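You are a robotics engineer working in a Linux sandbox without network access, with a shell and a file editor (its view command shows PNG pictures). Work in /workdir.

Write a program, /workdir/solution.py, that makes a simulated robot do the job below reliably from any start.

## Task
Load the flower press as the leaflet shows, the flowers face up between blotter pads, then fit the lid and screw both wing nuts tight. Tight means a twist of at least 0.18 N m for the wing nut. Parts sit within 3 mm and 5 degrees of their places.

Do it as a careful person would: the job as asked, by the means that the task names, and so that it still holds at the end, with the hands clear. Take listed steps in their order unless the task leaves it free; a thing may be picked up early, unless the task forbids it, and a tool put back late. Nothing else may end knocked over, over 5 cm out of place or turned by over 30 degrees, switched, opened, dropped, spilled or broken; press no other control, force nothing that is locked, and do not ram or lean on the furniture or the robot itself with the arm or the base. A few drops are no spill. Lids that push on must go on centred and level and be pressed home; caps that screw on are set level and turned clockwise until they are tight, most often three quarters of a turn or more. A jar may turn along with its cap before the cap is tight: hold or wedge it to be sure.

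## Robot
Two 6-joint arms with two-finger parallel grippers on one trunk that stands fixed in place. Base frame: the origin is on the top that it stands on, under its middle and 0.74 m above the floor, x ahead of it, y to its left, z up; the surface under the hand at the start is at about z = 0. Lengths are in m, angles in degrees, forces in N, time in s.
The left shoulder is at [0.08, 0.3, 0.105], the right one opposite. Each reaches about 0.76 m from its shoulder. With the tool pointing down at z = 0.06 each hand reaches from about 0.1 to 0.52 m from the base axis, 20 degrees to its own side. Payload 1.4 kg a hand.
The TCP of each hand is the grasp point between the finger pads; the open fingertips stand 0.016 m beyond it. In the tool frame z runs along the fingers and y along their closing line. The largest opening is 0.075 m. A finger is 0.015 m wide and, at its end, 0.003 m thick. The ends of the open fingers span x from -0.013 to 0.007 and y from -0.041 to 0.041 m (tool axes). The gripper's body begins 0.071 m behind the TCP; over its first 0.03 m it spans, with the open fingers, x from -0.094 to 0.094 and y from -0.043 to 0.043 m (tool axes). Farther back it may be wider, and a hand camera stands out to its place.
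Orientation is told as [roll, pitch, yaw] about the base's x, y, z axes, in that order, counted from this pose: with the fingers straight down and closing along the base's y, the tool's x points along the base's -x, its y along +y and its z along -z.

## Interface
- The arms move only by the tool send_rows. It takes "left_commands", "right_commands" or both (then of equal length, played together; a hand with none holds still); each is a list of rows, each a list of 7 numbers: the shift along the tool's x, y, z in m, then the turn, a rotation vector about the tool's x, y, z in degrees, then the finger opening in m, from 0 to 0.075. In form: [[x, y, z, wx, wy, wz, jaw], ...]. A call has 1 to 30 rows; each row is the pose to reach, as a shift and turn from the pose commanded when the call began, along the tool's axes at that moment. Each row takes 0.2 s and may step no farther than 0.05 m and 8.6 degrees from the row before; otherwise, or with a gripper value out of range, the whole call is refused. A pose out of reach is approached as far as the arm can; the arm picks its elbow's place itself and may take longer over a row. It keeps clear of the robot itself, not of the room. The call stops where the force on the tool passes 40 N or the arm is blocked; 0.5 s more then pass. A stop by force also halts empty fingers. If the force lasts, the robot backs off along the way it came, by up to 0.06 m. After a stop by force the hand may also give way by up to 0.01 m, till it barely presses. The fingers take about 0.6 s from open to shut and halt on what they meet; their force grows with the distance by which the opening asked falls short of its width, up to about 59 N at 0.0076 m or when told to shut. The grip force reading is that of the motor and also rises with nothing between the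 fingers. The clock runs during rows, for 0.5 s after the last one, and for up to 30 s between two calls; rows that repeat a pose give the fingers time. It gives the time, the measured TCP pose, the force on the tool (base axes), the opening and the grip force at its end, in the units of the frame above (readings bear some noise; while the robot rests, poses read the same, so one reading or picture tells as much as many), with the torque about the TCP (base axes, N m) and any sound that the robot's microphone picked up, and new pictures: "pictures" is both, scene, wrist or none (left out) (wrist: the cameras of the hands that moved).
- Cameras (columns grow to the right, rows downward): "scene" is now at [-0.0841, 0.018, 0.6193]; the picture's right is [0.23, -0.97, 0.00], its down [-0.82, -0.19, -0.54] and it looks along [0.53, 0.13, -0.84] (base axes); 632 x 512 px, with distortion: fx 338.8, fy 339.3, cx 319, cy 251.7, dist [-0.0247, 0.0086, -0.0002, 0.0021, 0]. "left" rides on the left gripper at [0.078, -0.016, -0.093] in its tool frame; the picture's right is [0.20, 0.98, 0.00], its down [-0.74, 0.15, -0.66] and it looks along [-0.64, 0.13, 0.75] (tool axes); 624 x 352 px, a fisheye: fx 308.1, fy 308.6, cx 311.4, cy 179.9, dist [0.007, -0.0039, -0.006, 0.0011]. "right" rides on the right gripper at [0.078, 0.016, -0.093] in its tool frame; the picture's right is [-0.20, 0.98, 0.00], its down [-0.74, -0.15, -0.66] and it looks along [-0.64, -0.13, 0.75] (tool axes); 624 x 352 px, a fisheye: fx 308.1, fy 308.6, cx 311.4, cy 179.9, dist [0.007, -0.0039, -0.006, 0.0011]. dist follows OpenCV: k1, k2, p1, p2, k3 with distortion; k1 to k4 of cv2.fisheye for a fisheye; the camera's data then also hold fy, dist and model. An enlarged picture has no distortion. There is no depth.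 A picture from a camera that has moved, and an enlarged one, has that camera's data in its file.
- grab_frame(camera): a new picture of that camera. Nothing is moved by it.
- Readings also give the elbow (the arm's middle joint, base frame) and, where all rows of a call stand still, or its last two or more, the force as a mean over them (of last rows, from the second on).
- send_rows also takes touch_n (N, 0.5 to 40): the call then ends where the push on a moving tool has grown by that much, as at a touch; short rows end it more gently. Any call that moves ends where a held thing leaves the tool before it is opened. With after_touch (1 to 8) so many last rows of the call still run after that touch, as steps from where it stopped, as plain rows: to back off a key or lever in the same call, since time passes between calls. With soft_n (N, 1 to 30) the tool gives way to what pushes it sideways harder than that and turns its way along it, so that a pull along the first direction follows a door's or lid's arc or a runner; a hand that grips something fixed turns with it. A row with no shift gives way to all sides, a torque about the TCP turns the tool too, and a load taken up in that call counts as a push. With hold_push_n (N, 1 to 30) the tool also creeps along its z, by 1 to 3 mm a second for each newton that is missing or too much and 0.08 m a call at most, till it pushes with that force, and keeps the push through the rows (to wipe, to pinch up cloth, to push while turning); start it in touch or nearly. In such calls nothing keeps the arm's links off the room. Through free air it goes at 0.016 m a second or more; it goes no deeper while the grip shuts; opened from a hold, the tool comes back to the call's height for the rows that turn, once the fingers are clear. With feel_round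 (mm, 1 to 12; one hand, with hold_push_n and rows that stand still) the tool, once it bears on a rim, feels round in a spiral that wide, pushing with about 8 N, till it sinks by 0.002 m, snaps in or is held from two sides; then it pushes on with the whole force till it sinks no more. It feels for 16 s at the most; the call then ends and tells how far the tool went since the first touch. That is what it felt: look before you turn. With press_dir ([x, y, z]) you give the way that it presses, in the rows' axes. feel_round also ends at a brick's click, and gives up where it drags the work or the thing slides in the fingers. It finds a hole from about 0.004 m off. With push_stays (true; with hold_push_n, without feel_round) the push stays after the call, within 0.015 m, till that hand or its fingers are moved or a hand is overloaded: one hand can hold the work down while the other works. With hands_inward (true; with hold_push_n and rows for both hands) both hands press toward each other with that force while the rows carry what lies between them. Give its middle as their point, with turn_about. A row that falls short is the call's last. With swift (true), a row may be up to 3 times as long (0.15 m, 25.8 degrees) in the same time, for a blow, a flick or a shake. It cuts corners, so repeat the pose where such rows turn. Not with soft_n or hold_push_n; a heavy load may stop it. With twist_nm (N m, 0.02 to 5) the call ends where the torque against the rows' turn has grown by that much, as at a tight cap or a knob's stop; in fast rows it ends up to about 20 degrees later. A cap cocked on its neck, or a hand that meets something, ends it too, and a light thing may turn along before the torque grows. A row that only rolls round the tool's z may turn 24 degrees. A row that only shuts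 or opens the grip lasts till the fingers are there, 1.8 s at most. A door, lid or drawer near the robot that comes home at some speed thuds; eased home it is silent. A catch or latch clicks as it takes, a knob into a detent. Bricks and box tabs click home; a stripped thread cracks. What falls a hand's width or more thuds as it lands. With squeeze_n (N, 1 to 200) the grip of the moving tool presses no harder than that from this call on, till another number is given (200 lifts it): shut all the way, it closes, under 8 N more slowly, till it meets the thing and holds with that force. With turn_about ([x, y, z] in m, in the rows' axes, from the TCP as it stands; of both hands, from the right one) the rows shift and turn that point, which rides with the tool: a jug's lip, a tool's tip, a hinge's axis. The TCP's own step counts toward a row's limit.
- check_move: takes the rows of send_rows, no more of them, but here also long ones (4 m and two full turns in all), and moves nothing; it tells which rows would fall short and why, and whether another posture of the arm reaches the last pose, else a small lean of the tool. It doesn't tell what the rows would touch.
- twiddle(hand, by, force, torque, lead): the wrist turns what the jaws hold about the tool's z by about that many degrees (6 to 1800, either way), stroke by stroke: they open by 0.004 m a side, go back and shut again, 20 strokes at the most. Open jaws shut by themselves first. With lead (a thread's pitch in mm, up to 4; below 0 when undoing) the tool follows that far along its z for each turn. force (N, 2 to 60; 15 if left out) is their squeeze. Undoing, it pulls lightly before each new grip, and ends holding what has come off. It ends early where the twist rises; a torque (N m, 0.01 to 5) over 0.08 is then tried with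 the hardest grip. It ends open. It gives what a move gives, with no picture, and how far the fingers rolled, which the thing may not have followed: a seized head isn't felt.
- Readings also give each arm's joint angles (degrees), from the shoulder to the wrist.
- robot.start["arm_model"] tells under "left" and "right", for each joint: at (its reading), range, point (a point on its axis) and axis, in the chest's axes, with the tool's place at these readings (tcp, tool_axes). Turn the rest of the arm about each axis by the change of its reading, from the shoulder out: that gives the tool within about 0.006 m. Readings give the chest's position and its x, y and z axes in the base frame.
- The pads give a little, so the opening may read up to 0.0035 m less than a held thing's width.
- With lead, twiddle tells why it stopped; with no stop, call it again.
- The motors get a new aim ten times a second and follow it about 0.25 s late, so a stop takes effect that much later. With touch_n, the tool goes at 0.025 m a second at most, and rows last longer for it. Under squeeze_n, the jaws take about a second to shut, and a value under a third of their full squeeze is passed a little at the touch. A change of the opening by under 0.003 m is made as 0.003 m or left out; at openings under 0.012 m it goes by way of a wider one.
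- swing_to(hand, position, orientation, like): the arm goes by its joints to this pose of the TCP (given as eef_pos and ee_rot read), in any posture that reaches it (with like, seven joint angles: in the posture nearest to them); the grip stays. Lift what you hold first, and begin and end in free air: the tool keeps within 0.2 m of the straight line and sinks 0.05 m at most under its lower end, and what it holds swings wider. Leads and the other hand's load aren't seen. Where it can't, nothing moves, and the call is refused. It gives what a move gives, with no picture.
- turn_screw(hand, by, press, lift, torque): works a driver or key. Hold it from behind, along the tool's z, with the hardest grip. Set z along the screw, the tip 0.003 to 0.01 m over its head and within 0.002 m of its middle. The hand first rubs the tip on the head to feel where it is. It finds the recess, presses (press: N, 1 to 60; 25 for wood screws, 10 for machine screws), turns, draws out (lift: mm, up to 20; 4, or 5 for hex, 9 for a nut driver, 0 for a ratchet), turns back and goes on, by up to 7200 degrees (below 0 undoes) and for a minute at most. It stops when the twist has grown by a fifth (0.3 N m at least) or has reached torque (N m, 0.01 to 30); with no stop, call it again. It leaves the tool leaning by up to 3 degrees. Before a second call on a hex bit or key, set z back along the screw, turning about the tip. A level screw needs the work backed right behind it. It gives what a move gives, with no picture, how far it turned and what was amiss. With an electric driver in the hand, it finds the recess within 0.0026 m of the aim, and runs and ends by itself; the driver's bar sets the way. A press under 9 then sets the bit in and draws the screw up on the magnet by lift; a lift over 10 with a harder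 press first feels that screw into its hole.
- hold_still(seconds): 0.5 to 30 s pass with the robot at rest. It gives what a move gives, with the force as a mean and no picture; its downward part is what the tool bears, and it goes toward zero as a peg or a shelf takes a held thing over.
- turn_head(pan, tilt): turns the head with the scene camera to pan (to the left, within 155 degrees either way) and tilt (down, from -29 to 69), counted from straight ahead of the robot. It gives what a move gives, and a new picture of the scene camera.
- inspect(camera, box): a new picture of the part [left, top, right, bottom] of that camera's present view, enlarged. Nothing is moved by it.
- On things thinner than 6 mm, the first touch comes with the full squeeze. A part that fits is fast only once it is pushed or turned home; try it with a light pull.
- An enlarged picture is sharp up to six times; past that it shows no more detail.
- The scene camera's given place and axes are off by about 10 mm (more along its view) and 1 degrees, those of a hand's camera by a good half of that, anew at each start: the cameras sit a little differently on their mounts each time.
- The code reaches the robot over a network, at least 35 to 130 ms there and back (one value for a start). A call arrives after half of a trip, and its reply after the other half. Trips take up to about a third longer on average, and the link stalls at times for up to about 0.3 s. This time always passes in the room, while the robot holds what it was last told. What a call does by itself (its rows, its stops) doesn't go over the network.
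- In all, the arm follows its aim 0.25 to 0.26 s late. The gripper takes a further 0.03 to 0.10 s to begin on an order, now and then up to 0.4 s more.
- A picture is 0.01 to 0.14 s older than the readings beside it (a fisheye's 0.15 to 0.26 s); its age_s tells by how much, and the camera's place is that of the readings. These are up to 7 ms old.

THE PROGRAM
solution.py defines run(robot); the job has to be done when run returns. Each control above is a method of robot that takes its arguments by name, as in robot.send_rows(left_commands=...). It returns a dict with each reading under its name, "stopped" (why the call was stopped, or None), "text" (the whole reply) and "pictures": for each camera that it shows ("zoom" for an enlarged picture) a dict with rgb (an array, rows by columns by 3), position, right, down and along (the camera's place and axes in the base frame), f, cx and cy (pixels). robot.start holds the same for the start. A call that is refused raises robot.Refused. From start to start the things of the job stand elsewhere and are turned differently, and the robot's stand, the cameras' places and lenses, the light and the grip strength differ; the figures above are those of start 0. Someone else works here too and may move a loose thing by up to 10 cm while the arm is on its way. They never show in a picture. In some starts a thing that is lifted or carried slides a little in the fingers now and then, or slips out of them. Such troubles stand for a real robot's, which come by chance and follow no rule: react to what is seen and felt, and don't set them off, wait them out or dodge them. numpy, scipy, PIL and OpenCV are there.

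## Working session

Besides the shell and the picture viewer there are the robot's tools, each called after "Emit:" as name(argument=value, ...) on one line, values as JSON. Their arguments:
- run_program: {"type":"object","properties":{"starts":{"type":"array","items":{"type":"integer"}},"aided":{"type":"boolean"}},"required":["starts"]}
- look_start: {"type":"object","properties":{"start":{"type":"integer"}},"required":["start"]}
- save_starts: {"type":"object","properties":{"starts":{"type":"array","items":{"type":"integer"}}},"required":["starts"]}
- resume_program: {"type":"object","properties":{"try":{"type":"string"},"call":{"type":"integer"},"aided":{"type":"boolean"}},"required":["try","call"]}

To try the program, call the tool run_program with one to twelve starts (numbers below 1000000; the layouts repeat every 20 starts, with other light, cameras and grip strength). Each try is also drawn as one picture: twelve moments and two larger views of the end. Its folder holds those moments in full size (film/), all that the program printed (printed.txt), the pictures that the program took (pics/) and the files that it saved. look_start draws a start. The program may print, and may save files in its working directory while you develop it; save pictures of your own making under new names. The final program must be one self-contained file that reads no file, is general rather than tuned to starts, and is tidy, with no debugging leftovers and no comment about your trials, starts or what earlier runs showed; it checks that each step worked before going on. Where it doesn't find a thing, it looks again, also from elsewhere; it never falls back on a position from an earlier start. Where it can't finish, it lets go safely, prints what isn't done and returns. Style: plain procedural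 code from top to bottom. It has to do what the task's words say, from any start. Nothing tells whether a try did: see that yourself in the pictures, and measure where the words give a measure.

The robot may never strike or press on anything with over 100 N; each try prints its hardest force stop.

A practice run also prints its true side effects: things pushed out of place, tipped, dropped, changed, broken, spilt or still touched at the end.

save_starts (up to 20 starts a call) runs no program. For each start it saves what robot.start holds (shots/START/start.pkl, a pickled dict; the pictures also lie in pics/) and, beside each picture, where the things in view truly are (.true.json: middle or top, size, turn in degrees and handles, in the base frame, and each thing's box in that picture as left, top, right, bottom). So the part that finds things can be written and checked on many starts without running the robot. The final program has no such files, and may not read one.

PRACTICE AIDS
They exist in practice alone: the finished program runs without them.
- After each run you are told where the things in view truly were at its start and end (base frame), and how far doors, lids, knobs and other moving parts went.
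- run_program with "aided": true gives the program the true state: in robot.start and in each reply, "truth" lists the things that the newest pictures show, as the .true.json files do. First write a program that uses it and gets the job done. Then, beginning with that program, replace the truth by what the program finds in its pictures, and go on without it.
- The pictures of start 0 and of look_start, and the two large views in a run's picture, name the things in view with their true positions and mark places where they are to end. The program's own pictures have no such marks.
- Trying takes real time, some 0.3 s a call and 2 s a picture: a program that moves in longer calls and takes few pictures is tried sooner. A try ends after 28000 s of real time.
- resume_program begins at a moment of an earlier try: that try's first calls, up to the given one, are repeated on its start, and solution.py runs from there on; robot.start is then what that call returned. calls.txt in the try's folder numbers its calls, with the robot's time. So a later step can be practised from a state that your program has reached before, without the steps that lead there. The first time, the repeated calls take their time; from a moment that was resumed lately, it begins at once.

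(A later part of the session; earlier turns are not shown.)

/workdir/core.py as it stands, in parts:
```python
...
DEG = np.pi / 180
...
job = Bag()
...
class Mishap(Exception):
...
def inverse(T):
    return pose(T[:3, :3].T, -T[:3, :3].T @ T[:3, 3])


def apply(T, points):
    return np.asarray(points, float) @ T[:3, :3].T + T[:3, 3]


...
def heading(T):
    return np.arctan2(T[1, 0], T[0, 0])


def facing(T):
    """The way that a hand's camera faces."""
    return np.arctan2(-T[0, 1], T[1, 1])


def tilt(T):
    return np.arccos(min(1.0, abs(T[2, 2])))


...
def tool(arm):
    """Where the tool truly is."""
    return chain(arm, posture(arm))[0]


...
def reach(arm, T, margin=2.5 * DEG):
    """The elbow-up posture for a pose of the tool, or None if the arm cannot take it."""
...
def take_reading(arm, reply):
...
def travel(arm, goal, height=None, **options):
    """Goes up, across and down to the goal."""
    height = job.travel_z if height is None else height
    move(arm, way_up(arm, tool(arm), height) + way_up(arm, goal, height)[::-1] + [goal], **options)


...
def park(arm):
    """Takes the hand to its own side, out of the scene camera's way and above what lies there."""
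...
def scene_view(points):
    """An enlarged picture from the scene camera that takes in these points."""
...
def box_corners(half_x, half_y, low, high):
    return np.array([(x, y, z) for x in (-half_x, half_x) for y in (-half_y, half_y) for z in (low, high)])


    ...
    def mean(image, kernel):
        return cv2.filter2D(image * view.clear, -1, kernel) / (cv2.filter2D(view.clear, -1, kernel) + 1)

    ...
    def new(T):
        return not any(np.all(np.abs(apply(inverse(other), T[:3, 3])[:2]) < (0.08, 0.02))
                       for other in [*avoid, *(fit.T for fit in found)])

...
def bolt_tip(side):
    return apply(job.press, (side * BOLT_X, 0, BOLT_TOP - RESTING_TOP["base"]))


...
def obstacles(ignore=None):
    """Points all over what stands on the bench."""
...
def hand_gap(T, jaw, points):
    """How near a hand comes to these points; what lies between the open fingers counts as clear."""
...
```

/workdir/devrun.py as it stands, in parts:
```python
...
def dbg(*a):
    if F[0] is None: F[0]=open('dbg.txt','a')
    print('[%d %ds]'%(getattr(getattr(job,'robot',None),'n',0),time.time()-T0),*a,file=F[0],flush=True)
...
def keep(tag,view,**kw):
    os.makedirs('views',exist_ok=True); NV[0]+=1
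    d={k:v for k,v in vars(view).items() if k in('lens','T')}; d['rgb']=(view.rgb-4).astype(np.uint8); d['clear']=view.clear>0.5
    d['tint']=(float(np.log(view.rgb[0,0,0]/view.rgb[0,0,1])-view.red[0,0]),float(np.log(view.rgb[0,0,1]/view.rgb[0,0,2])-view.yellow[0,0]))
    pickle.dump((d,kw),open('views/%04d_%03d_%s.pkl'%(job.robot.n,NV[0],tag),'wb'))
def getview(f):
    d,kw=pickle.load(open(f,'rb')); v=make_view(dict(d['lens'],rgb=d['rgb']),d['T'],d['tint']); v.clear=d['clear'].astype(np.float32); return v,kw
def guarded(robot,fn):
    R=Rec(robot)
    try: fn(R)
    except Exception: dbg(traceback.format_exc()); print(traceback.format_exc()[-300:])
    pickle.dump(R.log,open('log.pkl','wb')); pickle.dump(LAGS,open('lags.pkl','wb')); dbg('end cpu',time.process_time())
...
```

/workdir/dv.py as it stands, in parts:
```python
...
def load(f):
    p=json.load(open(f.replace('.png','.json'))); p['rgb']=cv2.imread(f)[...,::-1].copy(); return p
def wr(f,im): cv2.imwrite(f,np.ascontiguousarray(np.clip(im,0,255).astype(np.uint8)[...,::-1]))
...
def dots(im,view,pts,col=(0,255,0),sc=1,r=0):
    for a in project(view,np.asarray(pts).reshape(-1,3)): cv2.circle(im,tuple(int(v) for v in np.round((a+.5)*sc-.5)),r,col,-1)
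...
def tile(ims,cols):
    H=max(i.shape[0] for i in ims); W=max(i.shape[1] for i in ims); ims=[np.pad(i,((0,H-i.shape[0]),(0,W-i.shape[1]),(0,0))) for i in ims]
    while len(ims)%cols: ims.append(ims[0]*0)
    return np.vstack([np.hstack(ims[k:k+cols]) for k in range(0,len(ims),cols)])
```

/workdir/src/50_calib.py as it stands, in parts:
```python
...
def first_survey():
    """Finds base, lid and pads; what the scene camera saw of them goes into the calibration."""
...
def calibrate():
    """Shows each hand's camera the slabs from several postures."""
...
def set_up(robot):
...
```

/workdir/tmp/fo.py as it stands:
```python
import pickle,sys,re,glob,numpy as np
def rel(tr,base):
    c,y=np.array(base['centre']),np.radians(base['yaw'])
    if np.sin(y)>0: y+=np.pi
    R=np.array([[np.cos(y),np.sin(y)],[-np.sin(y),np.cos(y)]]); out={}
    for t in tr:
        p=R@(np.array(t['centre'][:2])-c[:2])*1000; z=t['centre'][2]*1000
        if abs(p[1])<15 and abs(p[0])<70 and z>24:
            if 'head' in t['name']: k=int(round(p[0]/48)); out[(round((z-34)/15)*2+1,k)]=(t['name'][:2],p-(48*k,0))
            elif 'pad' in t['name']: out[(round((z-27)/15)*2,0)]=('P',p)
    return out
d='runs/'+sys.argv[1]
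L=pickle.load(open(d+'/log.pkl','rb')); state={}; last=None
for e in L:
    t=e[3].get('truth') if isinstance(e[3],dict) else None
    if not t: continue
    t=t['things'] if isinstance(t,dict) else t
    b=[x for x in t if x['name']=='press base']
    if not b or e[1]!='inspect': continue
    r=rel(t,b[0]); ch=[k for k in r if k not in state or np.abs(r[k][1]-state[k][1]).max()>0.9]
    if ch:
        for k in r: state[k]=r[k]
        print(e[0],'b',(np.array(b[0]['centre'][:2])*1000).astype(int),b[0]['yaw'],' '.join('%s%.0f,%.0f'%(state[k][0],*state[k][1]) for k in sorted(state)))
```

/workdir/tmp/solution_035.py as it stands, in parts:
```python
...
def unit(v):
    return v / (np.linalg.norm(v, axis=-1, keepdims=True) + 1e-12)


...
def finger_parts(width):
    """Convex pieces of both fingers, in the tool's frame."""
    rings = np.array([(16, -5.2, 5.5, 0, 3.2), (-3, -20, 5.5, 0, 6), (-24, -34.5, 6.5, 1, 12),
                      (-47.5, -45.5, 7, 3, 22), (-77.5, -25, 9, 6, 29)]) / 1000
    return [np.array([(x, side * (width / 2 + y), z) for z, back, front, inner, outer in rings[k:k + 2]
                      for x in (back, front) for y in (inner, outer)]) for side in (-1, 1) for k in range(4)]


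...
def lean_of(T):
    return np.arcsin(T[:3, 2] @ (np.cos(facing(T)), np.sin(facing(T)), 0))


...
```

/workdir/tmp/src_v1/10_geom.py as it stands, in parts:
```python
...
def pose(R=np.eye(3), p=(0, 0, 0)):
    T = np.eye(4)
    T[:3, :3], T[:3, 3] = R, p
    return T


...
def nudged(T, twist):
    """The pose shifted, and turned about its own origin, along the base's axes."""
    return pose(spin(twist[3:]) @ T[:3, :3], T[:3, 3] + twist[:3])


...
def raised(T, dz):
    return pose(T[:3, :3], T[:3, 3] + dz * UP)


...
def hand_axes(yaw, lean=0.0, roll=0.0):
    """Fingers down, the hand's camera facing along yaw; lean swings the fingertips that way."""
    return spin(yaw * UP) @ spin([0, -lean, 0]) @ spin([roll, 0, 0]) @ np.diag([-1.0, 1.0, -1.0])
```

```bash
cd /workdir; cat dv.py | head -60; sed -n 1,80p devrun.py; cat tmp/epilogue.py | head -80
```

```text
import sys; sys.path.insert(0,'/workdir')
import core
from core import *
import json, pickle, glob, time, copy
np.set_printoptions(suppress=True,linewidth=170,precision=4)
def load(f):
    p=json.load(open(f.replace('.png','.json'))); p['rgb']=cv2.imread(f)[...,::-1].copy(); return p
def wr(f,im): cv2.imwrite(f,np.ascontiguousarray(np.clip(im,0,255).astype(np.uint8)[...,::-1]))
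def canvas(view,sc=1,mask=True):
    im=(view.rgb-4).copy()
    if mask: im[...,2]+=50*(1-view.clear)
    im=np.clip(im,0,255).astype(np.uint8)
    return cv2.resize(im,None,fx=sc,fy=sc,interpolation=cv2.INTER_CUBIC) if sc!=1 else im
def dots(im,view,pts,col=(0,255,0),sc=1,r=0):
    for a in project(view,np.asarray(pts).reshape(-1,3)): cv2.circle(im,tuple(int(v) for v in np.round((a+.5)*sc-.5)),r,col,-1)
def drawslab(im,view,kind,T,col=(0,255,0),sc=1,**o):
    dots(im,view,outline_points(view,placed(T,slab_edges(kind,apply(inverse(T),view.T[:3,3]),**o)))[0],col,sc,1 if sc>1 else 0)
def tile(ims,cols):
    H=max(i.shape[0] for i in ims); W=max(i.shape[1] for i in ims); ims=[np.pad(i,((0,H-i.shape[0]),(0,W-i.shape[1]),(0,0))) for i in ims]
    while len(ims)%cols: ims.append(ims[0]*0)
    return np.vstack([np.hstack(ims[k:k+cols]) for k in range(0,len(ims),cols)])
"""dev wrapper: records calls, allows checkpoints."""
import sys; sys.path.insert(0,'/workdir')
from dv import *
import os, traceback
class Rec:
    def __init__(s,robot):
        s.r=robot; s.start=robot.start; s.Refused=robot.Refused; s.n=0; s.log=[]; s.last=robot.start; s.truth=robot.start.get('truth')
    def __getattr__(s,name):
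        f=getattr(s.r,name)
        def g(**kw):
            r=f(**kw); s.n+=1; s.last=r
            if r.get('truth'): s.truth=r['truth']
            s.log.append((s.n,name,kw,{k:v for k,v in r.items() if k not in('pictures','text')}))
            odd=[k for k in r if not any(k.startswith(p) for p in('left_','right_','chest','head','time','text','stopped','pictures','truth')) and 'joints allow' not in k and 'stops so far' not in k]
            if r.get('stopped') or (odd and name!='inspect' and name!='grab_frame'): dbg('!! call',s.n,name,r.get('stopped'),[(k,r[k]) for k in odd])
            return r
        return g
F=[None]; T0=time.time()
def dbg(*a):
    if F[0] is None: F[0]=open('dbg.txt','a')
    print('[%d %ds]'%(getattr(getattr(job,'robot',None),'n',0),time.time()-T0),*a,file=F[0],flush=True)
core.dbg=dbg
def state(): return {k:v for k,v in vars(job).items() if k!='robot'}
def checkpoint(name):
    pickle.dump((job.robot.n,state()),open('ck_%s.pkl'%name,'wb')); dbg('CHECKPOINT',name)
def restore(robot,path):
    n,st=pickle.load(open(path,'rb')); vars(job).update(st); job.robot=robot; robot.n=n
    for a in job.arms: a.primed=getattr(a,'primed',False)
NV=[0]
def keep(tag,view,**kw):
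    os.makedirs('views',exist_ok=True); NV[0]+=1
    d={k:v for k,v in vars(view).items() if k in('lens','T')}; d['rgb']=(view.rgb-4).astype(np.uint8); d['clear']=view.clear>0.5
    d['tint']=(float(np.log(view.rgb[0,0,0]/view.rgb[0,0,1])-view.red[0,0]),float(np.log(view.rgb[0,0,1]/view.rgb[0,0,2])-view.yellow[0,0]))
    pickle.dump((d,kw),open('views/%04d_%03d_%s.pkl'%(job.robot.n,NV[0],tag),'wb'))
def getview(f):
    d,kw=pickle.load(open(f,'rb')); v=make_view(dict(d['lens'],rgb=d['rgb']),d['T'],d['tint']); v.clear=d['clear'].astype(np.float32); return v,kw
def guarded(robot,fn):
    R=Rec(robot)
    try: fn(R)
    except Exception: dbg(traceback.format_exc()); print(traceback.format_exc()[-300:])
    pickle.dump(R.log,open('log.pkl','wb')); pickle.dump(LAGS,open('lags.pkl','wb')); dbg('end cpu',time.process_time())
def spy(name,fn):
    f=getattr(core,name)
    def g(*a,**k):
        r=f(*a,**k); fn(r,*a,**k); return r
    setattr(core,name,g)
core.keep=keep
def mm(g): return (np.asarray(g)*np.r_[[1000]*3,[1/DEG]*3][:len(g)]).round(2)
core.mm=mm
LAGS=[]
_ll=core.learn_lag
def ll(arm,motor,direction,rate):
    LAGS.append((arm.name,rate,arm.motor.copy(),np.array(direction,float),lag_along(arm,direction)+motor-arm.motor,motor-arm.motor)); _ll(arm,motor,direction,rate)
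core.learn_lag=ll


# ---------------------------------------------------------------- development log
import os, pickle, time, traceback
_T0, _F, _NV = time.time(), [None], [0]
class Rec:
    def __init__(s,robot):
        s.r=robot; s.start=robot.start; s.Refused=robot.Refused; s.n=0; s.log=[]
    def __getattr__(s,name):
        f=getattr(s.r,name)
        def g(**kw):
            r=f(**kw); s.n+=1
            s.log.append((s.n,name,kw,{k:v for k,v in r.items() if k not in('pictures','text')}))
            if r.get('stopped'): dbg('!! call',s.n,name,r.get('stopped'))
            return r
        return g
def dbg(*a):
    if _F[0] is None: _F[0]=open('dbg.txt','a')
    print('[%d %ds]'%(getattr(getattr(job,'robot',None),'n',0),time.time()-_T0),*a,file=_F[0],flush=True)
def checkpoint(name):
    pickle.dump((job.robot.n,{k:v for k,v in vars(job).items() if k!='robot'}),open('ck_%s.pkl'%name,'wb')); dbg('CHECKPOINT',name)
def keep(tag,view,**kw):
    os.makedirs('views',exist_ok=True); _NV[0]+=1
    d={k:v for k,v in vars(view).items() if k in('lens','T')}; d['rgb']=(view.rgb-4).astype(np.uint8); d['clear']=view.clear>0.5
    d['tint']=(float(np.log(view.rgb[0,0,0]/view.rgb[0,0,1])-view.red[0,0]),float(np.log(view.rgb[0,0,1]/view.rgb[0,0,2])-view.yellow[0,0]))
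    pickle.dump((d,kw),open('views/%04d_%03d_%s.pkl'%(job.robot.n,_NV[0],tag),'wb'))
def mm(g): return (np.asarray(g)*np.r_[[1000]*3,[1/DEG]*3][:len(g)]).round(2)
def _spy(name,fn):
    f=globals()[name]
    def g(*a,**k):
        r=f(*a,**k); fn(r,*a,**k); return r
    globals()[name]=g
_spy('take_stock',lambda r:(dbg('misfit',np.sort(job.misfit)[-6:].round(1),'median %.1f'%np.median(job.misfit)),checkpoint('cal')))
_spy('add_slab',lambda r,kind:checkpoint('%s%d'%(kind,round(job.stack*1000))))
_spy('add_flowers',lambda r,colour:checkpoint('%s_%d'%(colour,job.robot.n)))
_sd=screw_down
def screw_down(side,z):
    dbg('SCREW',side,'%.1f'%(z*1000)); _sd(side,z); checkpoint('nut_%d'%job.robot.n)
_run=run
def run(robot):
    np.set_printoptions(precision=4,suppress=True,linewidth=200)
    R=Rec(robot)
    try: _run(R)
    except Exception: dbg(traceback.format_exc()); print(traceback.format_exc()[-300:])
    pickle.dump(R.log,open('log.pkl','wb')); dbg('end cpu',time.process_time())
```

```bash
cd /workdir; cat > tmp/c25.py <<'E'
from dv import *
import devrun
n,st=pickle.load(open('runs/035_start25/ck_lid63.pkl','rb')); vars(job).update(st)
L=pickle.load(open('runs/035_start25/log.pkl','rb')); arm=job.left
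print('press',job.press[:3,3],heading(job.press)/DEG,job.stack)
for k,name,kw,r in L:
    if k in(383,385,390,391,392,398,399,405,406):
        take_reading(arm,r); T=tool(arm)
        edge=apply(job.press,[(x,y,job.stack) for x in np.linspace(-.105,.105,8) for y in (-.029,)])
        edge2=apply(job.press,[(x,y,job.stack) for x in np.linspace(-.105,.105,8) for y in (.029,)])
        e=edge if edge[:,0].mean()<edge2[:,0].mean() else edge2
        print(k,T[:3,3].round(4),'facing %.0f tilt %.0f'%(facing(T)/DEG,tilt(T)/DEG),'gap %.4f'%hand_gap(T,.046,obstacles()))
        if k in (385,406): print((apply(inverse(T),np.vstack([e,bolt_tip(1),bolt_tip(-1)]))*1000).round())
        tr=r['truth']; tr=tr['things'] if isinstance(tr,dict) else tr
        print([ (t['name'],t['centre'],t.get('tilt'),t.get('yaw')) for t in tr if 'lid' in t['name'] or 'base' in t['name']])
E
PYTHONPATH=. python3 tmp/c25.py; ls runs/035_start25/film
```

```text
00_0s.png
01_65s.png
02_137s.png
03_198s.png
04_311s.png
05_487s.png
06_755s.png
07_982s.png
08_1208s.png
09_1416s.png
10_1753s.png
11_2067s.pngTraceback (most recent call last):
  File "/workdir/tmp/c25.py", line 1, in <module>
    from dv import *
  File "/workdir/dv.py", line 2, in <module>
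    import core
  File "/workdir/core.py", line 9, in <module>
    import cv2
ModuleNotFoundError: No module named 'cv2'
```

```bash
cd /workdir; echo $PYTHONPATH; PYTHONPATH=.:$PYTHONPATH python3 tmp/c25.py
```

```text
press [0.3251 0.1171 0.023 ] -90.19595196349118 0.063
383 [0.2311 0.1812 0.0568] facing 26 tilt 12 gap 0.0209
[('press base', [0.323, 0.121, 0.052], 0, -90.0), ('press lid', [0.323, 0.121, 0.08], 0, -90.0)]
385 [0.2313 0.1792 0.0301] facing 26 tilt 12 gap -0.0054
[[ -88.    9.  -38.]
 [ -74.  -18.  -41.]
 [ -61.  -45.  -43.]
 [ -48.  -71.  -46.]
 [ -35.  -98.  -48.]
 [ -22. -125.  -51.]
 [  -9. -152.  -53.]
 [   4. -179.  -56.]
 [ -33. -172.  -58.]
 [-105.  -24.  -44.]]
[('press base', [0.323, 0.121, 0.052], 0, -90.0), ('press lid', [0.323, 0.121, 0.083], 12, -90.0)]
390 [0.2321 0.1795 0.0281] facing 26 tilt 13 gap -0.0054
[('press base', [0.324, 0.12, 0.052], 0, -90.0), ('press lid', [0.324, 0.121, 0.083], 13, -90.0)]
391 [0.2292 0.1826 0.0342] facing 26 tilt 11 gap -0.0043
[('press base', [0.324, 0.12, 0.052], 0, -90.0), ('press lid', [0.325, 0.121, 0.08], 0, -90.0)]
392 [0.2266 0.1826 0.0276] facing 26 tilt 12 gap -0.0070
[('press base', [0.324, 0.12, 0.052], 0, -90.0), ('press lid', [0.324, 0.121, 0.082], 13, -90.0)]
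398 [0.2289 0.1818 0.0363] facing 26 tilt 12 gap -0.0032
[('press base', [0.325, 0.12, 0.052], 0, -90.0), ('press lid', [0.326, 0.121, 0.08], 0, -90.0)]
399 [0.2286 0.1822 0.0265] facing 26 tilt 12 gap -0.0058
[('press base', [0.325, 0.12, 0.052], 0, -90.0), ('press lid', [0.325, 0.122, 0.082], 13, -90.0)]
405 [0.2344 0.18   0.0381] facing 26 tilt 12 gap -0.0010
[('press base', [0.325, 0.12, 0.052], 0, -90.0), ('press lid', [0.327, 0.121, 0.08], 0, -90.0)]
406 [0.2307 0.1808 0.0265] facing 26 tilt 12 gap -0.0043
[[ -88.    8.  -42.]
 [ -75.  -19.  -45.]
 [ -62.  -46.  -48.]
 [ -49.  -73.  -50.]
 [ -36.  -99.  -53.]
 [ -23. -126.  -56.]
 [ -10. -153.  -58.]
 [   3. -180.  -61.]
 [ -34. -173.  -64.]
 [-106.  -25.  -49.]]
[('press base', [0.325, 0.12, 0.052], 0, -90.0), ('press lid', [0.325, 0.122, 0.082], 13, -90.0)]
```

```bash
cd /workdir; python3 -c "
from PIL import Image
im=Image.open('runs/035_start25/film/07_982s.png'); print(im.size)
a=Image.open('runs/035_start25/film/08_1208s.png'); b=Image.open('runs/035_start25/film/06_755s.png')
W,H=im.size
o=Image.new('RGB',(W*2,H)); o.paste(im,(0,0)); o.paste(b,(W,0)); o.save('tmp/a.png')"; ls runs/035_start25/pics | head; ls runs/035_start25/pics | wc -l
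```

```text
(640, 400)
000_left.json
000_left.png
000_right.json
000_right.png
000_scene.json
000_scene.png
001_zoom.json
001_zoom.png
002_zoom.json
002_zoom.png
436
```

View /workdir/tmp/a.png

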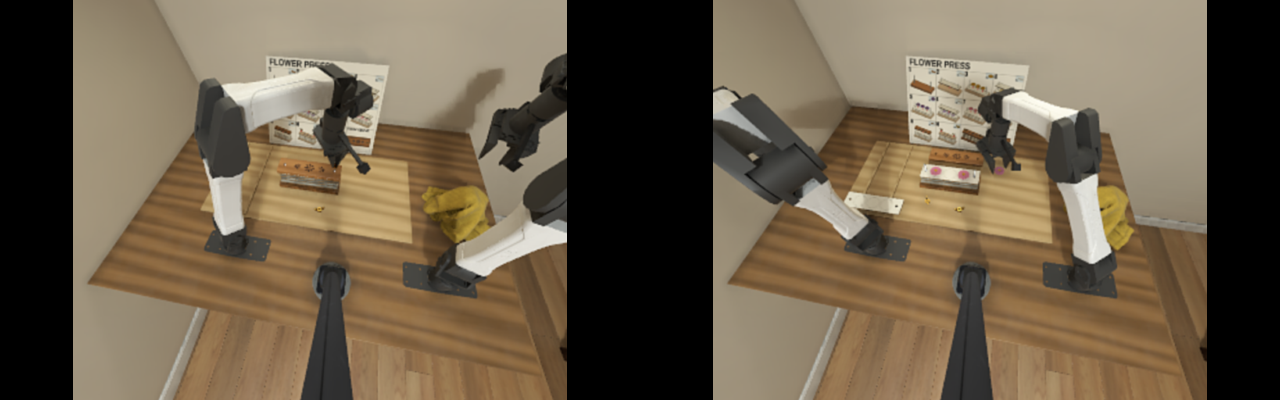

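```bash
cd /workdir
cat > solution.py <<'E'
import sys; sys.path.insert(0,'/workdir')
from devrun import *
def main(R):
    core.set_up(R); first_survey(); calibrate()
    arm=job.left; park(job.right)
    cam=nudged(job.scene_given, job.scene_errors)[:3,3]; out=[]
    place=np.array([0.27,0.10,0.22])
    for yaw,lean,jaw in ((-90,0,.046),(90,0,.046),(0,0,.046),(-90,0,.075),(-135,0,.046),(-45,0,.046),(0,-45,.046),(0,45,.046)):
        T=pose(hand_axes(yaw*DEG,lean*DEG),place)
        for dz in (0,-.04,-.08):
            if reach(arm,raised(T,dz)) is not None:
                try:
                    travel(arm,raised(T,dz),0.14,exact=True,jaw=jaw)
                except Mishap as e: dbg(e); break
                v=scene_view(apply(tool(arm),box_corners(0.11,0.07,-0.13,0.025)))
                keep('hand',v,T=tool(arm),width=arm.width); break
    # right hand's camera looks at the left hand
    park(arm)
def run(robot): guarded(robot,main)
E
cat src/50_calib.py | sed -n 1,60p | grep -n "def "; grep -n "^def " src/50_calib.py src/10_geom.py
```

```text
7:def board_tint(view, points):
18:def find_slabs(look, kind, count, avoid=(), top=None, least=0.6):
23:    def new(T):
36:def first_survey():
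56:def add_sighting(arm, camera, index, fit):
src/50_calib.py:7:def board_tint(view, points):
src/50_calib.py:18:def find_slabs(look, kind, count, avoid=(), top=None, least=0.6):
src/50_calib.py:36:def first_survey():
src/50_calib.py:56:def add_sighting(arm, camera, index, fit):
src/50_calib.py:64:def eye(arm, motor, slack, errors):
src/50_calib.py:70:def sight_fingertips(arm, views):
src/50_calib.py:90:def adjust():
src/50_calib.py:124:def swing_view(view):
src/50_calib.py:145:def sight_marks(arm, views):
src/50_calib.py:164:def view_pose(arm, target, yaw, lean=0.0, roll=0.0, height=TRAVEL_Z, ahead=24 * DEG):
src/50_calib.py:171:def calibrate():
src/50_calib.py:208:def set_up(robot):
src/10_geom.py:3:def spin(vector):
src/10_geom.py:7:def spin_vector(R):
src/10_geom.py:15:def pose(R=np.eye(3), p=(0, 0, 0)):
src/10_geom.py:21:def inverse(T):
src/10_geom.py:25:def apply(T, points):
src/10_geom.py:29:def nudged(T, twist):
src/10_geom.py:34:def gap(goal, T):
src/10_geom.py:38:def raised(T, dz):
src/10_geom.py:42:def level(x, y, z, yaw):
src/10_geom.py:46:def heading(T):
src/10_geom.py:50:def facing(T):
src/10_geom.py:55:def tilt(T):
src/10_geom.py:59:def wrap(angle, period=2 * np.pi):
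src/10_geom.py:63:def unit(v):
src/10_geom.py:67:def apart(a, b):
src/10_geom.py:71:def squared(axes):
src/10_geom.py:76:def hand_axes(yaw, lean=0.0, roll=0.0):
```

Emit:
run_program(starts=[0])

```text
start 0: the program ran to its end; ended at 164 s after 51 calls; force stops 0; side effects: none; picture: runs/038_start0/film.png
truly, at the start (base frame, m): press base middle [0.327, 0.12, 0.052], turned -90.0 degrees; blotter pad middle [0.191, 0.36, 0.019], turned -90.0 degrees; yellow chrysanthemum head middle [0.218, -0.026, 0.013], turned 138.0 degrees; yellow chrysanthemum head middle [0.493, -0.238, 0.008], turned -89.0 degrees; yellow chrysanthemum head middle [0.149, 0.006, 0.011], turned -134.0 degrees; blotter pad middle [0.275, 0.36, 0.019], turned -90.0 degrees; purple aster head middle [0.377, -0.24, 0.009], turned 158.0 degrees; purple aster head middle [0.335, -0.025, 0.013], turned -74.0 degrees; purple aster head middle [0.478, -0.151, 0.013], turned -167.0 degrees; blotter pad middle [0.359, 0.36, 0.019], turned -90.0 degrees; pink daisy head middle [0.385, -0.174, 0.013], turned -83.0 degrees; pink daisy head middle [0.322, -0.117, 0.013], turned 149.0 degrees; pink daisy head middle [0.418, -0.074, 0.013], turned 89.0 degrees; blotter pad middle [0.443, 0.36, 0.019], turned -90.0 degrees; press lid middle [0.439, 0.12, 0.014], turned -90.0 degrees; wing nut middle [0.219, 0.153, 0.017], turned -133.0 degrees
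truly, at the end (base frame, m): press base middle [0.327, 0.12, 0.052], turned -90.0 degrees; blotter pad middle [0.191, 0.36, 0.019], turned -90.0 degrees; yellow chrysanthemum head middle [0.218, -0.026, 0.013], turned 138.0 degrees; yellow chrysanthemum head middle [0.493, -0.238, 0.008], turned -89.0 degrees; yellow chrysanthemum head middle [0.149, 0.006, 0.011], turned -134.0 degrees; blotter pad middle [0.275, 0.36, 0.019], turned -90.0 degrees; purple aster head middle [0.377, -0.24, 0.009], turned 158.0 degrees; purple aster head middle [0.335, -0.025, 0.013], turned -74.0 degrees; purple aster head middle [0.478, -0.151, 0.013], turned -167.0 degrees; blotter pad middle [0.359, 0.36, 0.019], turned -90.0 degrees; pink daisy head middle [0.385, -0.174, 0.013], turned -83.0 degrees; pink daisy head middle [0.322, -0.117, 0.013], turned 149.0 degrees; pink daisy head middle [0.418, -0.074, 0.013], turned 89.0 degrees; blotter pad middle [0.443, 0.36, 0.019], turned -90.0 degrees; press lid middle [0.439, 0.12, 0.014], turned -90.0 degrees; wing nut middle [0.219, 0.153, 0.017], turned -133.0 degrees
```

```bash
cd /workdir; cp tmp/solution_035.py solution.py; cat > tmp/hv.py <<'E'
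from devrun import *
ims=[]
for f in sorted(glob.glob('runs/038_start0/views/*hand*')):
    v,kw=getview(f); T=kw['T']; w=kw['width']
    im=np.clip(((v.rgb-4)/255)**0.5*255,0,255).astype(np.uint8).copy()
    print(f,im.shape,'facing %.0f lean %.0f'%(facing(T)/DEG,lean_of(T)/DEG),w, 'cam in tool',unit(apply(inverse(T),v.T[:3,3])).round(2))
    for part in finger_parts(w): dots(im,v,apply(T,part),(0,255,0),1,2)
    e=np.linspace((-88,9,-38),(-48,-71,-46),15)/1000
    dots(im,v,apply(T,e),(255,0,0),1,2); dots(im,v,apply(T,e*[1,-1,1]),(255,0,255),1,2)
    ims.append(cv2.resize(im,None,fx=0.75,fy=0.75,interpolation=cv2.INTER_AREA))
wr('tmp/a.png',tile(ims,4))
E
python3 tmp/hv.py
```

```text
runs/038_start0/views/0040_001_hand.pkl (511, 632, 3) facing -90 lean -0 0.046 cam in tool [-0.14 -0.6  -0.79]
runs/038_start0/views/0042_002_hand.pkl (511, 632, 3) facing 0 lean -0 0.046 cam in tool [ 0.6  -0.14 -0.79]
runs/038_start0/views/0044_003_hand.pkl (511, 632, 3) facing -90 lean 0 0.0749 cam in tool [-0.15 -0.6  -0.79]
runs/038_start0/views/0046_004_hand.pkl (511, 632, 3) facing -135 lean -0 0.046 cam in tool [-0.52 -0.32 -0.79]
runs/038_start0/views/0048_005_hand.pkl (511, 632, 3) facing -45 lean -0 0.046 cam in tool [ 0.32 -0.53 -0.79]
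runs/038_start0/views/0050_006_hand.pkl (511, 632, 3) facing -0 lean 45 0.046 cam in tool [-0.05 -0.16 -0.99]
```

View /workdir/tmp/a.png

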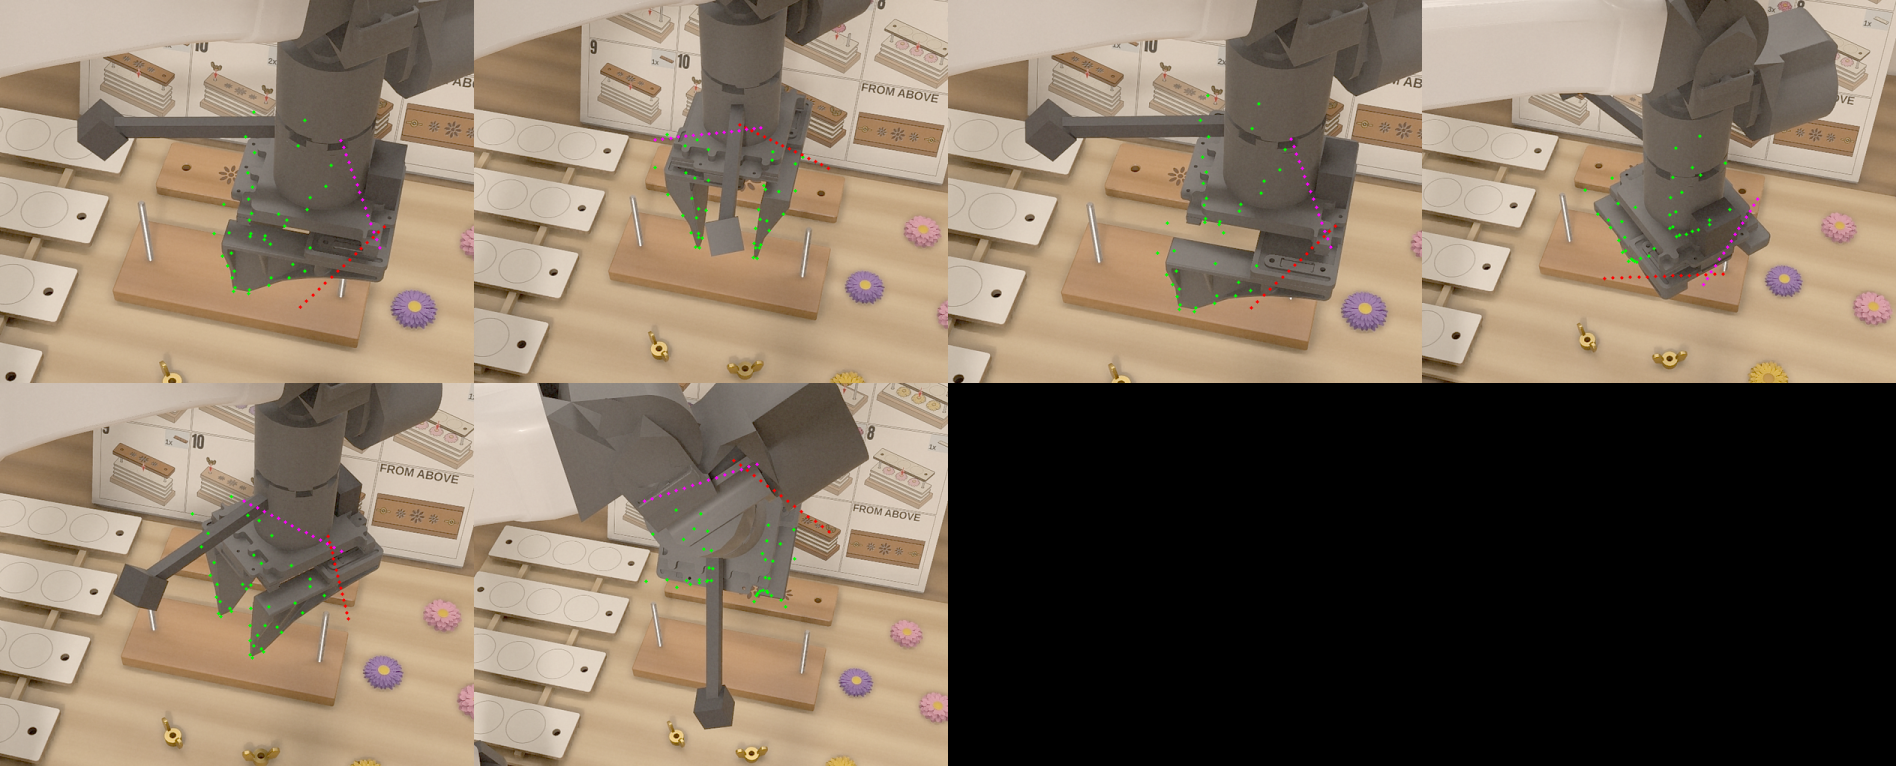

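```bash
cd /workdir; cat > tmp/fo3.py <<'E'
import pickle,sys,glob,numpy as np
exec(open('tmp/fo.py').read().split("d='runs/'")[0])
for d in sorted(glob.glob('runs/%s_*'%sys.argv[1])):
    L=pickle.load(open(d+'/log.pkl','rb')); hist={}; tl=[]; on=None
    for e in L:
        t=e[3].get('truth') if isinstance(e[3],dict) else None
        if not t: continue
        t=t['things'] if isinstance(t,dict) else t
        b=[x for x in t if x['name']=='press base']; lid=[x for x in t if 'lid' in x['name']]
        if not b or not lid: continue
        if on is None and .075<lid[0]['centre'][2]<.083: on=e[0]
        if on is None: continue
        if lid[0].get('tilt',0)>2: tl.append((e[0],lid[0]['tilt']))
        for k,v in rel(t,b[0]).items(): hist.setdefault(k,[]).append(v[1])
    f=lambda sl:' '.join('%.1f'%np.linalg.norm(np.mean(hist[k][sl],0)) for k in sorted(hist) if k[0]%2 and k[0]<6)
    print(d[-7:],'lid on',on,'| first',f(slice(0,8)),'| last',f(slice(-25,None)),'| pads',' '.join('%.1f'%np.linalg.norm(np.mean(hist[k][-25:],0)) for k in sorted(hist) if k[0]%2==0),'| tilt',len(tl),tl[:2])
E
python3 tmp/fo3.py 035; tail -12 runs/035_start24/dbg.txt | cut -c1-170; cat runs/035_start24/printed.txt
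```

```text
start20 lid on 413 | first 1.5 1.0 0.8 1.2 1.0 0.8 1.2 0.0 1.0 | last 1.1 0.5 0.6 0.1 0.5 1.1 0.6 1.1 0.2 | pads 1.0 1.1 1.1 1.1 | tilt 0 []
start21 lid on 358 | first 1.4 1.0 1.0 1.0 1.0 0.0 1.4 1.0 1.0 | last 1.8 1.2 1.3 1.5 1.0 0.5 2.5 1.2 1.7 | pads 1.0 1.2 1.6 1.1 | tilt 0 []
start22 lid on 342 | first 1.4 2.0 1.0 2.2 2.8 1.0 1.0 1.0 1.0 | last 0.9 1.5 1.0 1.1 1.4 0.7 1.9 1.6 1.8 | pads 1.4 0.4 1.7 1.8 | tilt 0 []
start24 lid on 409 | first 2.1 2.0 2.0 1.0 0.0 1.2 1.2 1.4 2.0 | last 2.0 2.5 2.0 1.0 0.0 1.0 1.8 2.2 1.7 | pads 1.1 1.1 1.1 1.0 | tilt 0 []
start25 lid on 373 | first 0.0 1.0 1.0 1.4 1.0 1.4 1.0 1.0 1.0 | last 1.0 1.7 2.4 0.8 1.5 1.2 10.9 8.0 5.2 | pads 1.4 1.1 1.4 0.5 | tilt 19 [(385, 12), (386, 12)]
start27 lid on 396 | first 0.2 1.0 0.8 1.2 0.0 1.0 2.0 1.0 0.2 | last 1.3 2.1 0.6 1.0 1.5 1.6 3.2 1.6 2.0 | pads 1.6 1.6 1.9 2.2 | tilt 0 []
start28 lid on 450 | first 1.4 0.0 1.4 0.0 0.0 1.0 1.0 1.4 1.0 | last 0.7 0.6 1.1 1.5 1.1 1.2 1.5 1.0 0.5 | pads 1.0 0.8 0.4 1.1 | tilt 0 []
start29 lid on 379 | first 0.2 2.2 2.3 2.3 3.0 3.1 2.3 2.2 1.5 | last 0.7 1.8 1.8 2.1 2.5 2.5 1.0 2.2 1.0 | pads 1.0 1.4 0.7 1.4 | tilt 0 []
start32 lid on 408 | first 1.4 0.0 1.0 1.0 0.0 0.0 1.4 1.4 1.0 | last 1.9 1.0 0.3 1.7 0.8 0.5 1.7 2.0 1.6 | pads 0.0 1.0 1.0 2.2 | tilt 0 []
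start33 lid on 374 | first 1.0 1.0 0.0 0.0 1.0 1.0 1.4 1.0 0.0 | last 0.9 1.0 1.1 0.1 0.0 0.4 0.9 0.0 0.4 | pads 0.0 0.0 1.0 0.4 | tilt 0 []
start34 lid on 408 | first 1.4 2.8 1.4 0.0 1.4 1.0 2.2 2.2 1.0 | last 0.5 1.8 0.7 1.0 2.0 0.2 0.5 1.1 0.7 | pads 1.5 1.0 0.0 1.5 | tilt 0 []
start37 lid on 379 | first 1.0 2.0 1.0 2.2 1.0 1.0 1.0 1.0 1.4 | last 0.3 1.7 1.1 1.1 0.5 0.3 1.0 1.0 2.2 | pads 1.1 1.2 0.6 0.8 | tilt 0 []
[871 3009s] nut 0.96 1.00 [-1.05 -0.2   0.35  0.19 -0.24 -0.7 ] [304.63 224.29  85.65] yaw 93
[871 3009s]    miss [2.82 0.04 0.73 0.02 0.03 0.52] turn 89
[873 3014s] nut 0.96 0.97 [ 0.07 -0.02  0.34  0.17 -0.25 -0.06] [304.7  224.27  85.65] yaw 93
[873 3014s]    miss [0.08 0.08 0.91 0.01 0.13 0.01] turn 89
[874 3018s] width 0.013
[876 3031s] !! call 876 send_rows stopped in row 6 (left hand): the torque grew by the amount asked; the commanded pose is now the measured one
[876 3031s] turned False 179 z 85.3 0.013 [-0.4, -0.1, 2.1] [0.19, -0.03, 0.06] [307.37 225.33  88.52]
[878 3037s]    push 3.5 yaw 49.6 0.013 [0.3, -2.1, 13.8] [0.1, 0.08, 0.45] [306.62 225.2   87.19]
[882 3048s] CHECKPOINT nut_882
[884 3051s] press 1.00 58 [-0.71 -0.49  0.26 -0.05 -0.   -1.19]
[884 3051s] nut 0.79 0.91 [ -0.91   0.86  -0.19   0.04  -0.18 115.59] [314.26  58.27  86.09] yaw 116
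[885 3055s] end cpu 72.485217199
Stopped: the nut is not where it was. Not done: the last check.
```

```bash
cd /workdir; cat > tmp/fo4.py <<'E'
import pickle,sys,glob,numpy as np
exec(open('tmp/fo.py').read().split("d='runs/'")[0])
d='runs/'+sys.argv[1]
L=pickle.load(open(d+'/log.pkl','rb')); H=[]
for e in L:
    t=e[3].get('truth') if isinstance(e[3],dict) else None
    if not t: continue
    t=t['things'] if isinstance(t,dict) else t
    b=[x for x in t if x['name']=='press base']
    if not b: continue
    r=rel(t,b[0])
    if all((5,k) in r for k in (-1,0,1)) and (4,0) in r: H.append((e[0],np.r_[r[4,0][1],r[5,-1][1],r[5,0][1],r[5,1][1]]))
for i in range(0,len(H),24):
    print(H[i][0],np.mean([h[1] for h in H[i:i+24]],0).round(1))
E
python3 tmp/fo4.py 035_start27;  python3 tmp/fo4.py 035_start21; grep -h "ROUND\|SCREW\|push" runs/035_start27/dbg.txt | cut -c1-50 | tr '\n' ';'; python3 - <<'E'
import glob,re,numpy as np
o=[]
for f in glob.glob('/workdir/runs/035*/dbg.txt'):
    seen=set()
    for l in open(f):
        m=re.search(r'laid .*\[(.*)\] tilt',l)
        if m:
            x,y=map(float,m.group(1).split()); o.append(np.hypot(x-48*round(x/48),y))
o=np.array(o); print(len(o),[(t,(o>t).mean().round(3)) for t in (.8,1,1.2,1.4,1.6,1.8,2.5)])
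E
```

```text
346 [-0.   1.   2.   0.3 -1.   0.9 -0.   0.8]
370 [ 0.   0.   2.   0.2 -1.  -0.   0.  -0.2]
394 [ 0.   0.   2.   0.2 -1.  -0.   0.  -0.2]
418 [ 0.   0.   1.9  0.2 -1.  -0.  -0.1 -0.6]
442 [ 0.   0.   2.   0.4 -1.  -0.   0.1 -1.3]
466 [ 0.   0.   2.   0.4 -1.  -0.   0.1 -1.3]
490 [ 0.  -0.4  1.2 -0.1 -1.  -0.4 -0.6 -1.7]
514 [ 0.5 -0.9  1.5 -1.  -1.  -0.9 -0.4 -1.6]
538 [ 0.  -0.4  1.7 -0.2 -1.  -0.4 -0.3 -1.5]
562 [ 0.  -0.7  2.  -0.9 -1.  -0.7  0.1 -1.3]
586 [ 0.  -1.   1.5 -0.6 -1.  -1.  -0.5 -1.3]
610 [ 0.1 -0.5  1.1 -0.6 -0.9 -0.7 -0.8 -1.4]
634 [ 1.  -0.   2.  -0.4  0.  -0.7  0.1 -1.3]
658 [ 0.2 -1.   2.  -0.6 -1.  -1.   0.1 -1.8]
682 [ 0.9 -1.   2.  -0.5 -0.1 -1.   0.1 -1.9]
706 [ 1.  -1.   2.5  0.1  0.  -1.   0.1 -1.5]
730 [ 1.  -1.   2.  -0.1  0.  -1.   0.1 -1.8]
754 [ 1.  -0.5  2.6  0.4  0.  -1.   0.1 -1.7]
778 [ 1.1 -1.4  2.  -1.1  0.1 -1.6  0.1 -1.6]
802 [ 1.  -0.9  2.  -1.3 -0.6 -1.   0.1 -1.6]
826 [ 1.1 -1.8  3.  -1.2  0.1 -1.9  0.2 -2.4]
850 [ 1.1 -1.2  3.  -0.6  0.1 -1.3  0.2 -1.8]
874 [ 2.  -1.   3.  -1.7  0.  -2.   1.  -2.2]
320 [-1.   0.3 -1.   0.3 -0.3 -0.7  0.   0.3]
344 [-1.  1. -1.  1. -1.  0.  0.  1.]
368 [-1.   0.6 -1.   0.6 -0.7 -0.1 -0.   0.9]
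392 [-1.  -0.  -1.   0.1 -0.2 -0.3  0.   0.8]
416 [-0.6  0.1 -0.6  0.2 -0.1 -0.7  0.4  0.3]
440 [-1.   0.4 -1.   0.5  0.   0.   0.   0.5]
464 [-0.8  0.7 -0.8  1.1 -0.   0.4  0.2  1. ]
488 [-0.6  1.  -0.6  1.2  0.   0.   0.5  0.8]
512 [-0.1  1.5 -0.1  1.6 -0.   0.5  0.9  1.3]
536 [-0.6  1.9 -0.6  2.2 -0.   1.   0.5  1.3]
560 [-0.6  1.4 -0.3  1.8  0.4  0.9  0.4  1.6]
584 [-1.   1.  -0.6  1.3  0.   0.   0.   0.7]
608 [-1.   1.1 -0.1  1.5 -0.   0.3  0.5  0.9]
632 [-1.1  1.6 -0.1  2.8 -0.1  1.5  0.1  1.6]
656 [-1.1  1.6 -0.3  2.4 -0.1  1.4  0.3  2.1]
680 [-0.6  1.5 -0.4  2.5  0.4  1.1  0.7  1.6]
704 [-1.1  0.9 -0.6  2.1 -0.1  1.   0.1  1.9]
[402 1005s] SCREW 1 90.0;[447 1146s] SCREW -1 90.0;[527 1464s] ROUND 1 rise 0.00;[527 1464s] SCREW 1 89.3;[540 1515s] ROUND -1 rise -0.03;[540 1515s] SCREW -1 89.2;[551 1564s] ROUND 1 rise 0.00;[551 1564s] SCREW 1 88.8;[564 1611s] ROUND -1 rise -0.24;[564 1611s] SCREW -1 88.7;[575 1656s] ROUND 1 rise -0.09;[575 1656s] SCREW 1 88.3;[588 1706s] ROUND -1 rise -0.19;[588 1706s] SCREW -1 88.2;[601 1760s] ROUND 1 rise -0.34;[601 1760s] SCREW 1 87.8;[611 1794s]    push 3.5 yaw 16.5 0.0128 [0.9, -0.2;[612 1798s]    push 4.0 yaw 15.2 0.0128 [1.1, -1.3;[613 1802s]    push 4.5 yaw 13.5 0.0128 [0.3, -0.7;[614 1806s]    push 5.0 yaw 11.5 0.0128 [0.7, -1.4;[615 1811s]    push 5.5 yaw 8.7 0.0128 [0.4, -0.3,;[616 1815s]    push 5.5 yaw 6.0 0.0128 [2.5, -3.7,;[617 1820s]    push 5.5 yaw 3.3 0.0128 [3.5, -3.3,;[618 1824s]    push 5.5 yaw 0.5 0.0128 [2.8, -4.5,;[619 1828s]    push 5.5 yaw -2.3 0.0128 [3.0, -3.6;[620 1832s]    push 5.5 yaw -5.0 0.0128 [4.3, -4.6;[621 1836s]    push 5.5 yaw -7.5 0.0128 [0.0, -1.3;[622 1840s]    push 5.5 yaw -10.1 0.0128 [2.6, -3.;[623 1844s]    push 5.5 yaw -12.6 0.0128 [-0.7, -1;[624 1848s]    push 5.5 yaw -15.3 0.0128 [2.9,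 -3.;[639 1915s] ROUND -1 rise -0.09;[639 1915s] SCREW -1 87.7;[651 1952s]    push 3.5 yaw 44.8 0.0128 [-0.7, -0.;[652 1956s]    push 4.0 yaw 43.3 0.0128 [-0.9, 0.4;[653 1960s]    push 4.5 yaw 40.9 0.0128 [-0.6, 0.0;[654 1965s]    push 5.0 yaw 38.3 0.0128 [1.4, -1.1;[655 1969s]    push 5.5 yaw 35.3 0.0128 [0.7, -0.6;[656 1973s]    push 5.5 yaw 32.5 0.0128 [2.3, -2.1;[657 1978s]    push 5.5 yaw 29.7 0.0128 [3.0, -0.8;[658 1982s]    push 5.5 yaw 26.7 0.0128 [1.5, -0.2;[659 1986s]    push 5.5 yaw 24.0 0.0128 [2.6, -0.8;[660 1991s]    push 5.5 yaw 21.2 0.0128 [1.2, -1.3;[661 1994s]    push 5.5 yaw 18.6 0.0128 [3.5, -1.7;[662 1999s]    push 5.5 yaw 15.9 0.0128 [2.6, -1.5;[663 2003s]    push 5.5 yaw 13.1 0.0128 [4.2, -0.4;[664 2007s]    push 5.5 yaw 10.3 0.0128 [3.3, -0.7;[677 2072s] ROUND 1 rise -0.17;[677 2072s] SCREW 1 87.2;[692 2146s] ROUND -1 rise -0.17;[692 2146s] SCREW -1 87.1;[705 2218s] ROUND 1 rise -0.46;[705 2218s] SCREW 1 86.7;[718 2285s] ROUND -1 rise -0.38;[718 2285s] SCREW -1 86.6;[733 2352s] ROUND 1 rise -0.33;[733 2352s] SCREW 1 86.2;[746 2421s] ROUND -1 rise -0.38;[746 2421s] SCREW -1 86.1;[761 2494s] ROUND 1 rise -0.31;[761 2494s] SCREW 1 85.7;[776 2563s] ROUND -1 rise -0.12;[776 2563s] SCREW -1 85.6;[789 2638s] ROUND 1 rise 0.24;[789 2638s] SCREW 1 85.2;[804 2702s] ROUND -1 rise 0.15;[804 2702s] SCREW -1 85.1;[817 2771s] ROUND 1 rise 0.33;[817 2771s] SCREW 1 84.7;[832 2841s] ROUND -1 rise -0.42;[832 2841s] SCREW -1 84.6;[847 2909s] ROUND 1 rise 0.21;[847 2909s] SCREW 1 84.2;[861 2950s]    push 3.5 yaw 8.7 0.0128 [1.4, -2.1,;[862 2954s]    push 4.0 yaw 8.2 0.0131 [-0.9, 0.2,;[868 2965s] ROUND -1 rise 0.08;[868 2965s] SCREW -1 84.1;[878 2997s]    push 3.5 yaw 34.3 0.0131 [1.0, -0.5;[879 3001s]    push 4.0 yaw 34.2 0.0131 [1.9, -1.1;[880 3004s]    push 4.5 yaw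 33.7 0.0131 [1.1, -0.9;261 [(0.8, np.float64(0.628)), (1, np.float64(0.464)), (1.2, np.float64(0.337)), (1.4, np.float64(0.176)), (1.6, np.float64(0.096)), (1.8, np.float64(0.061)), (2.5, np.float64(0.011))]
```

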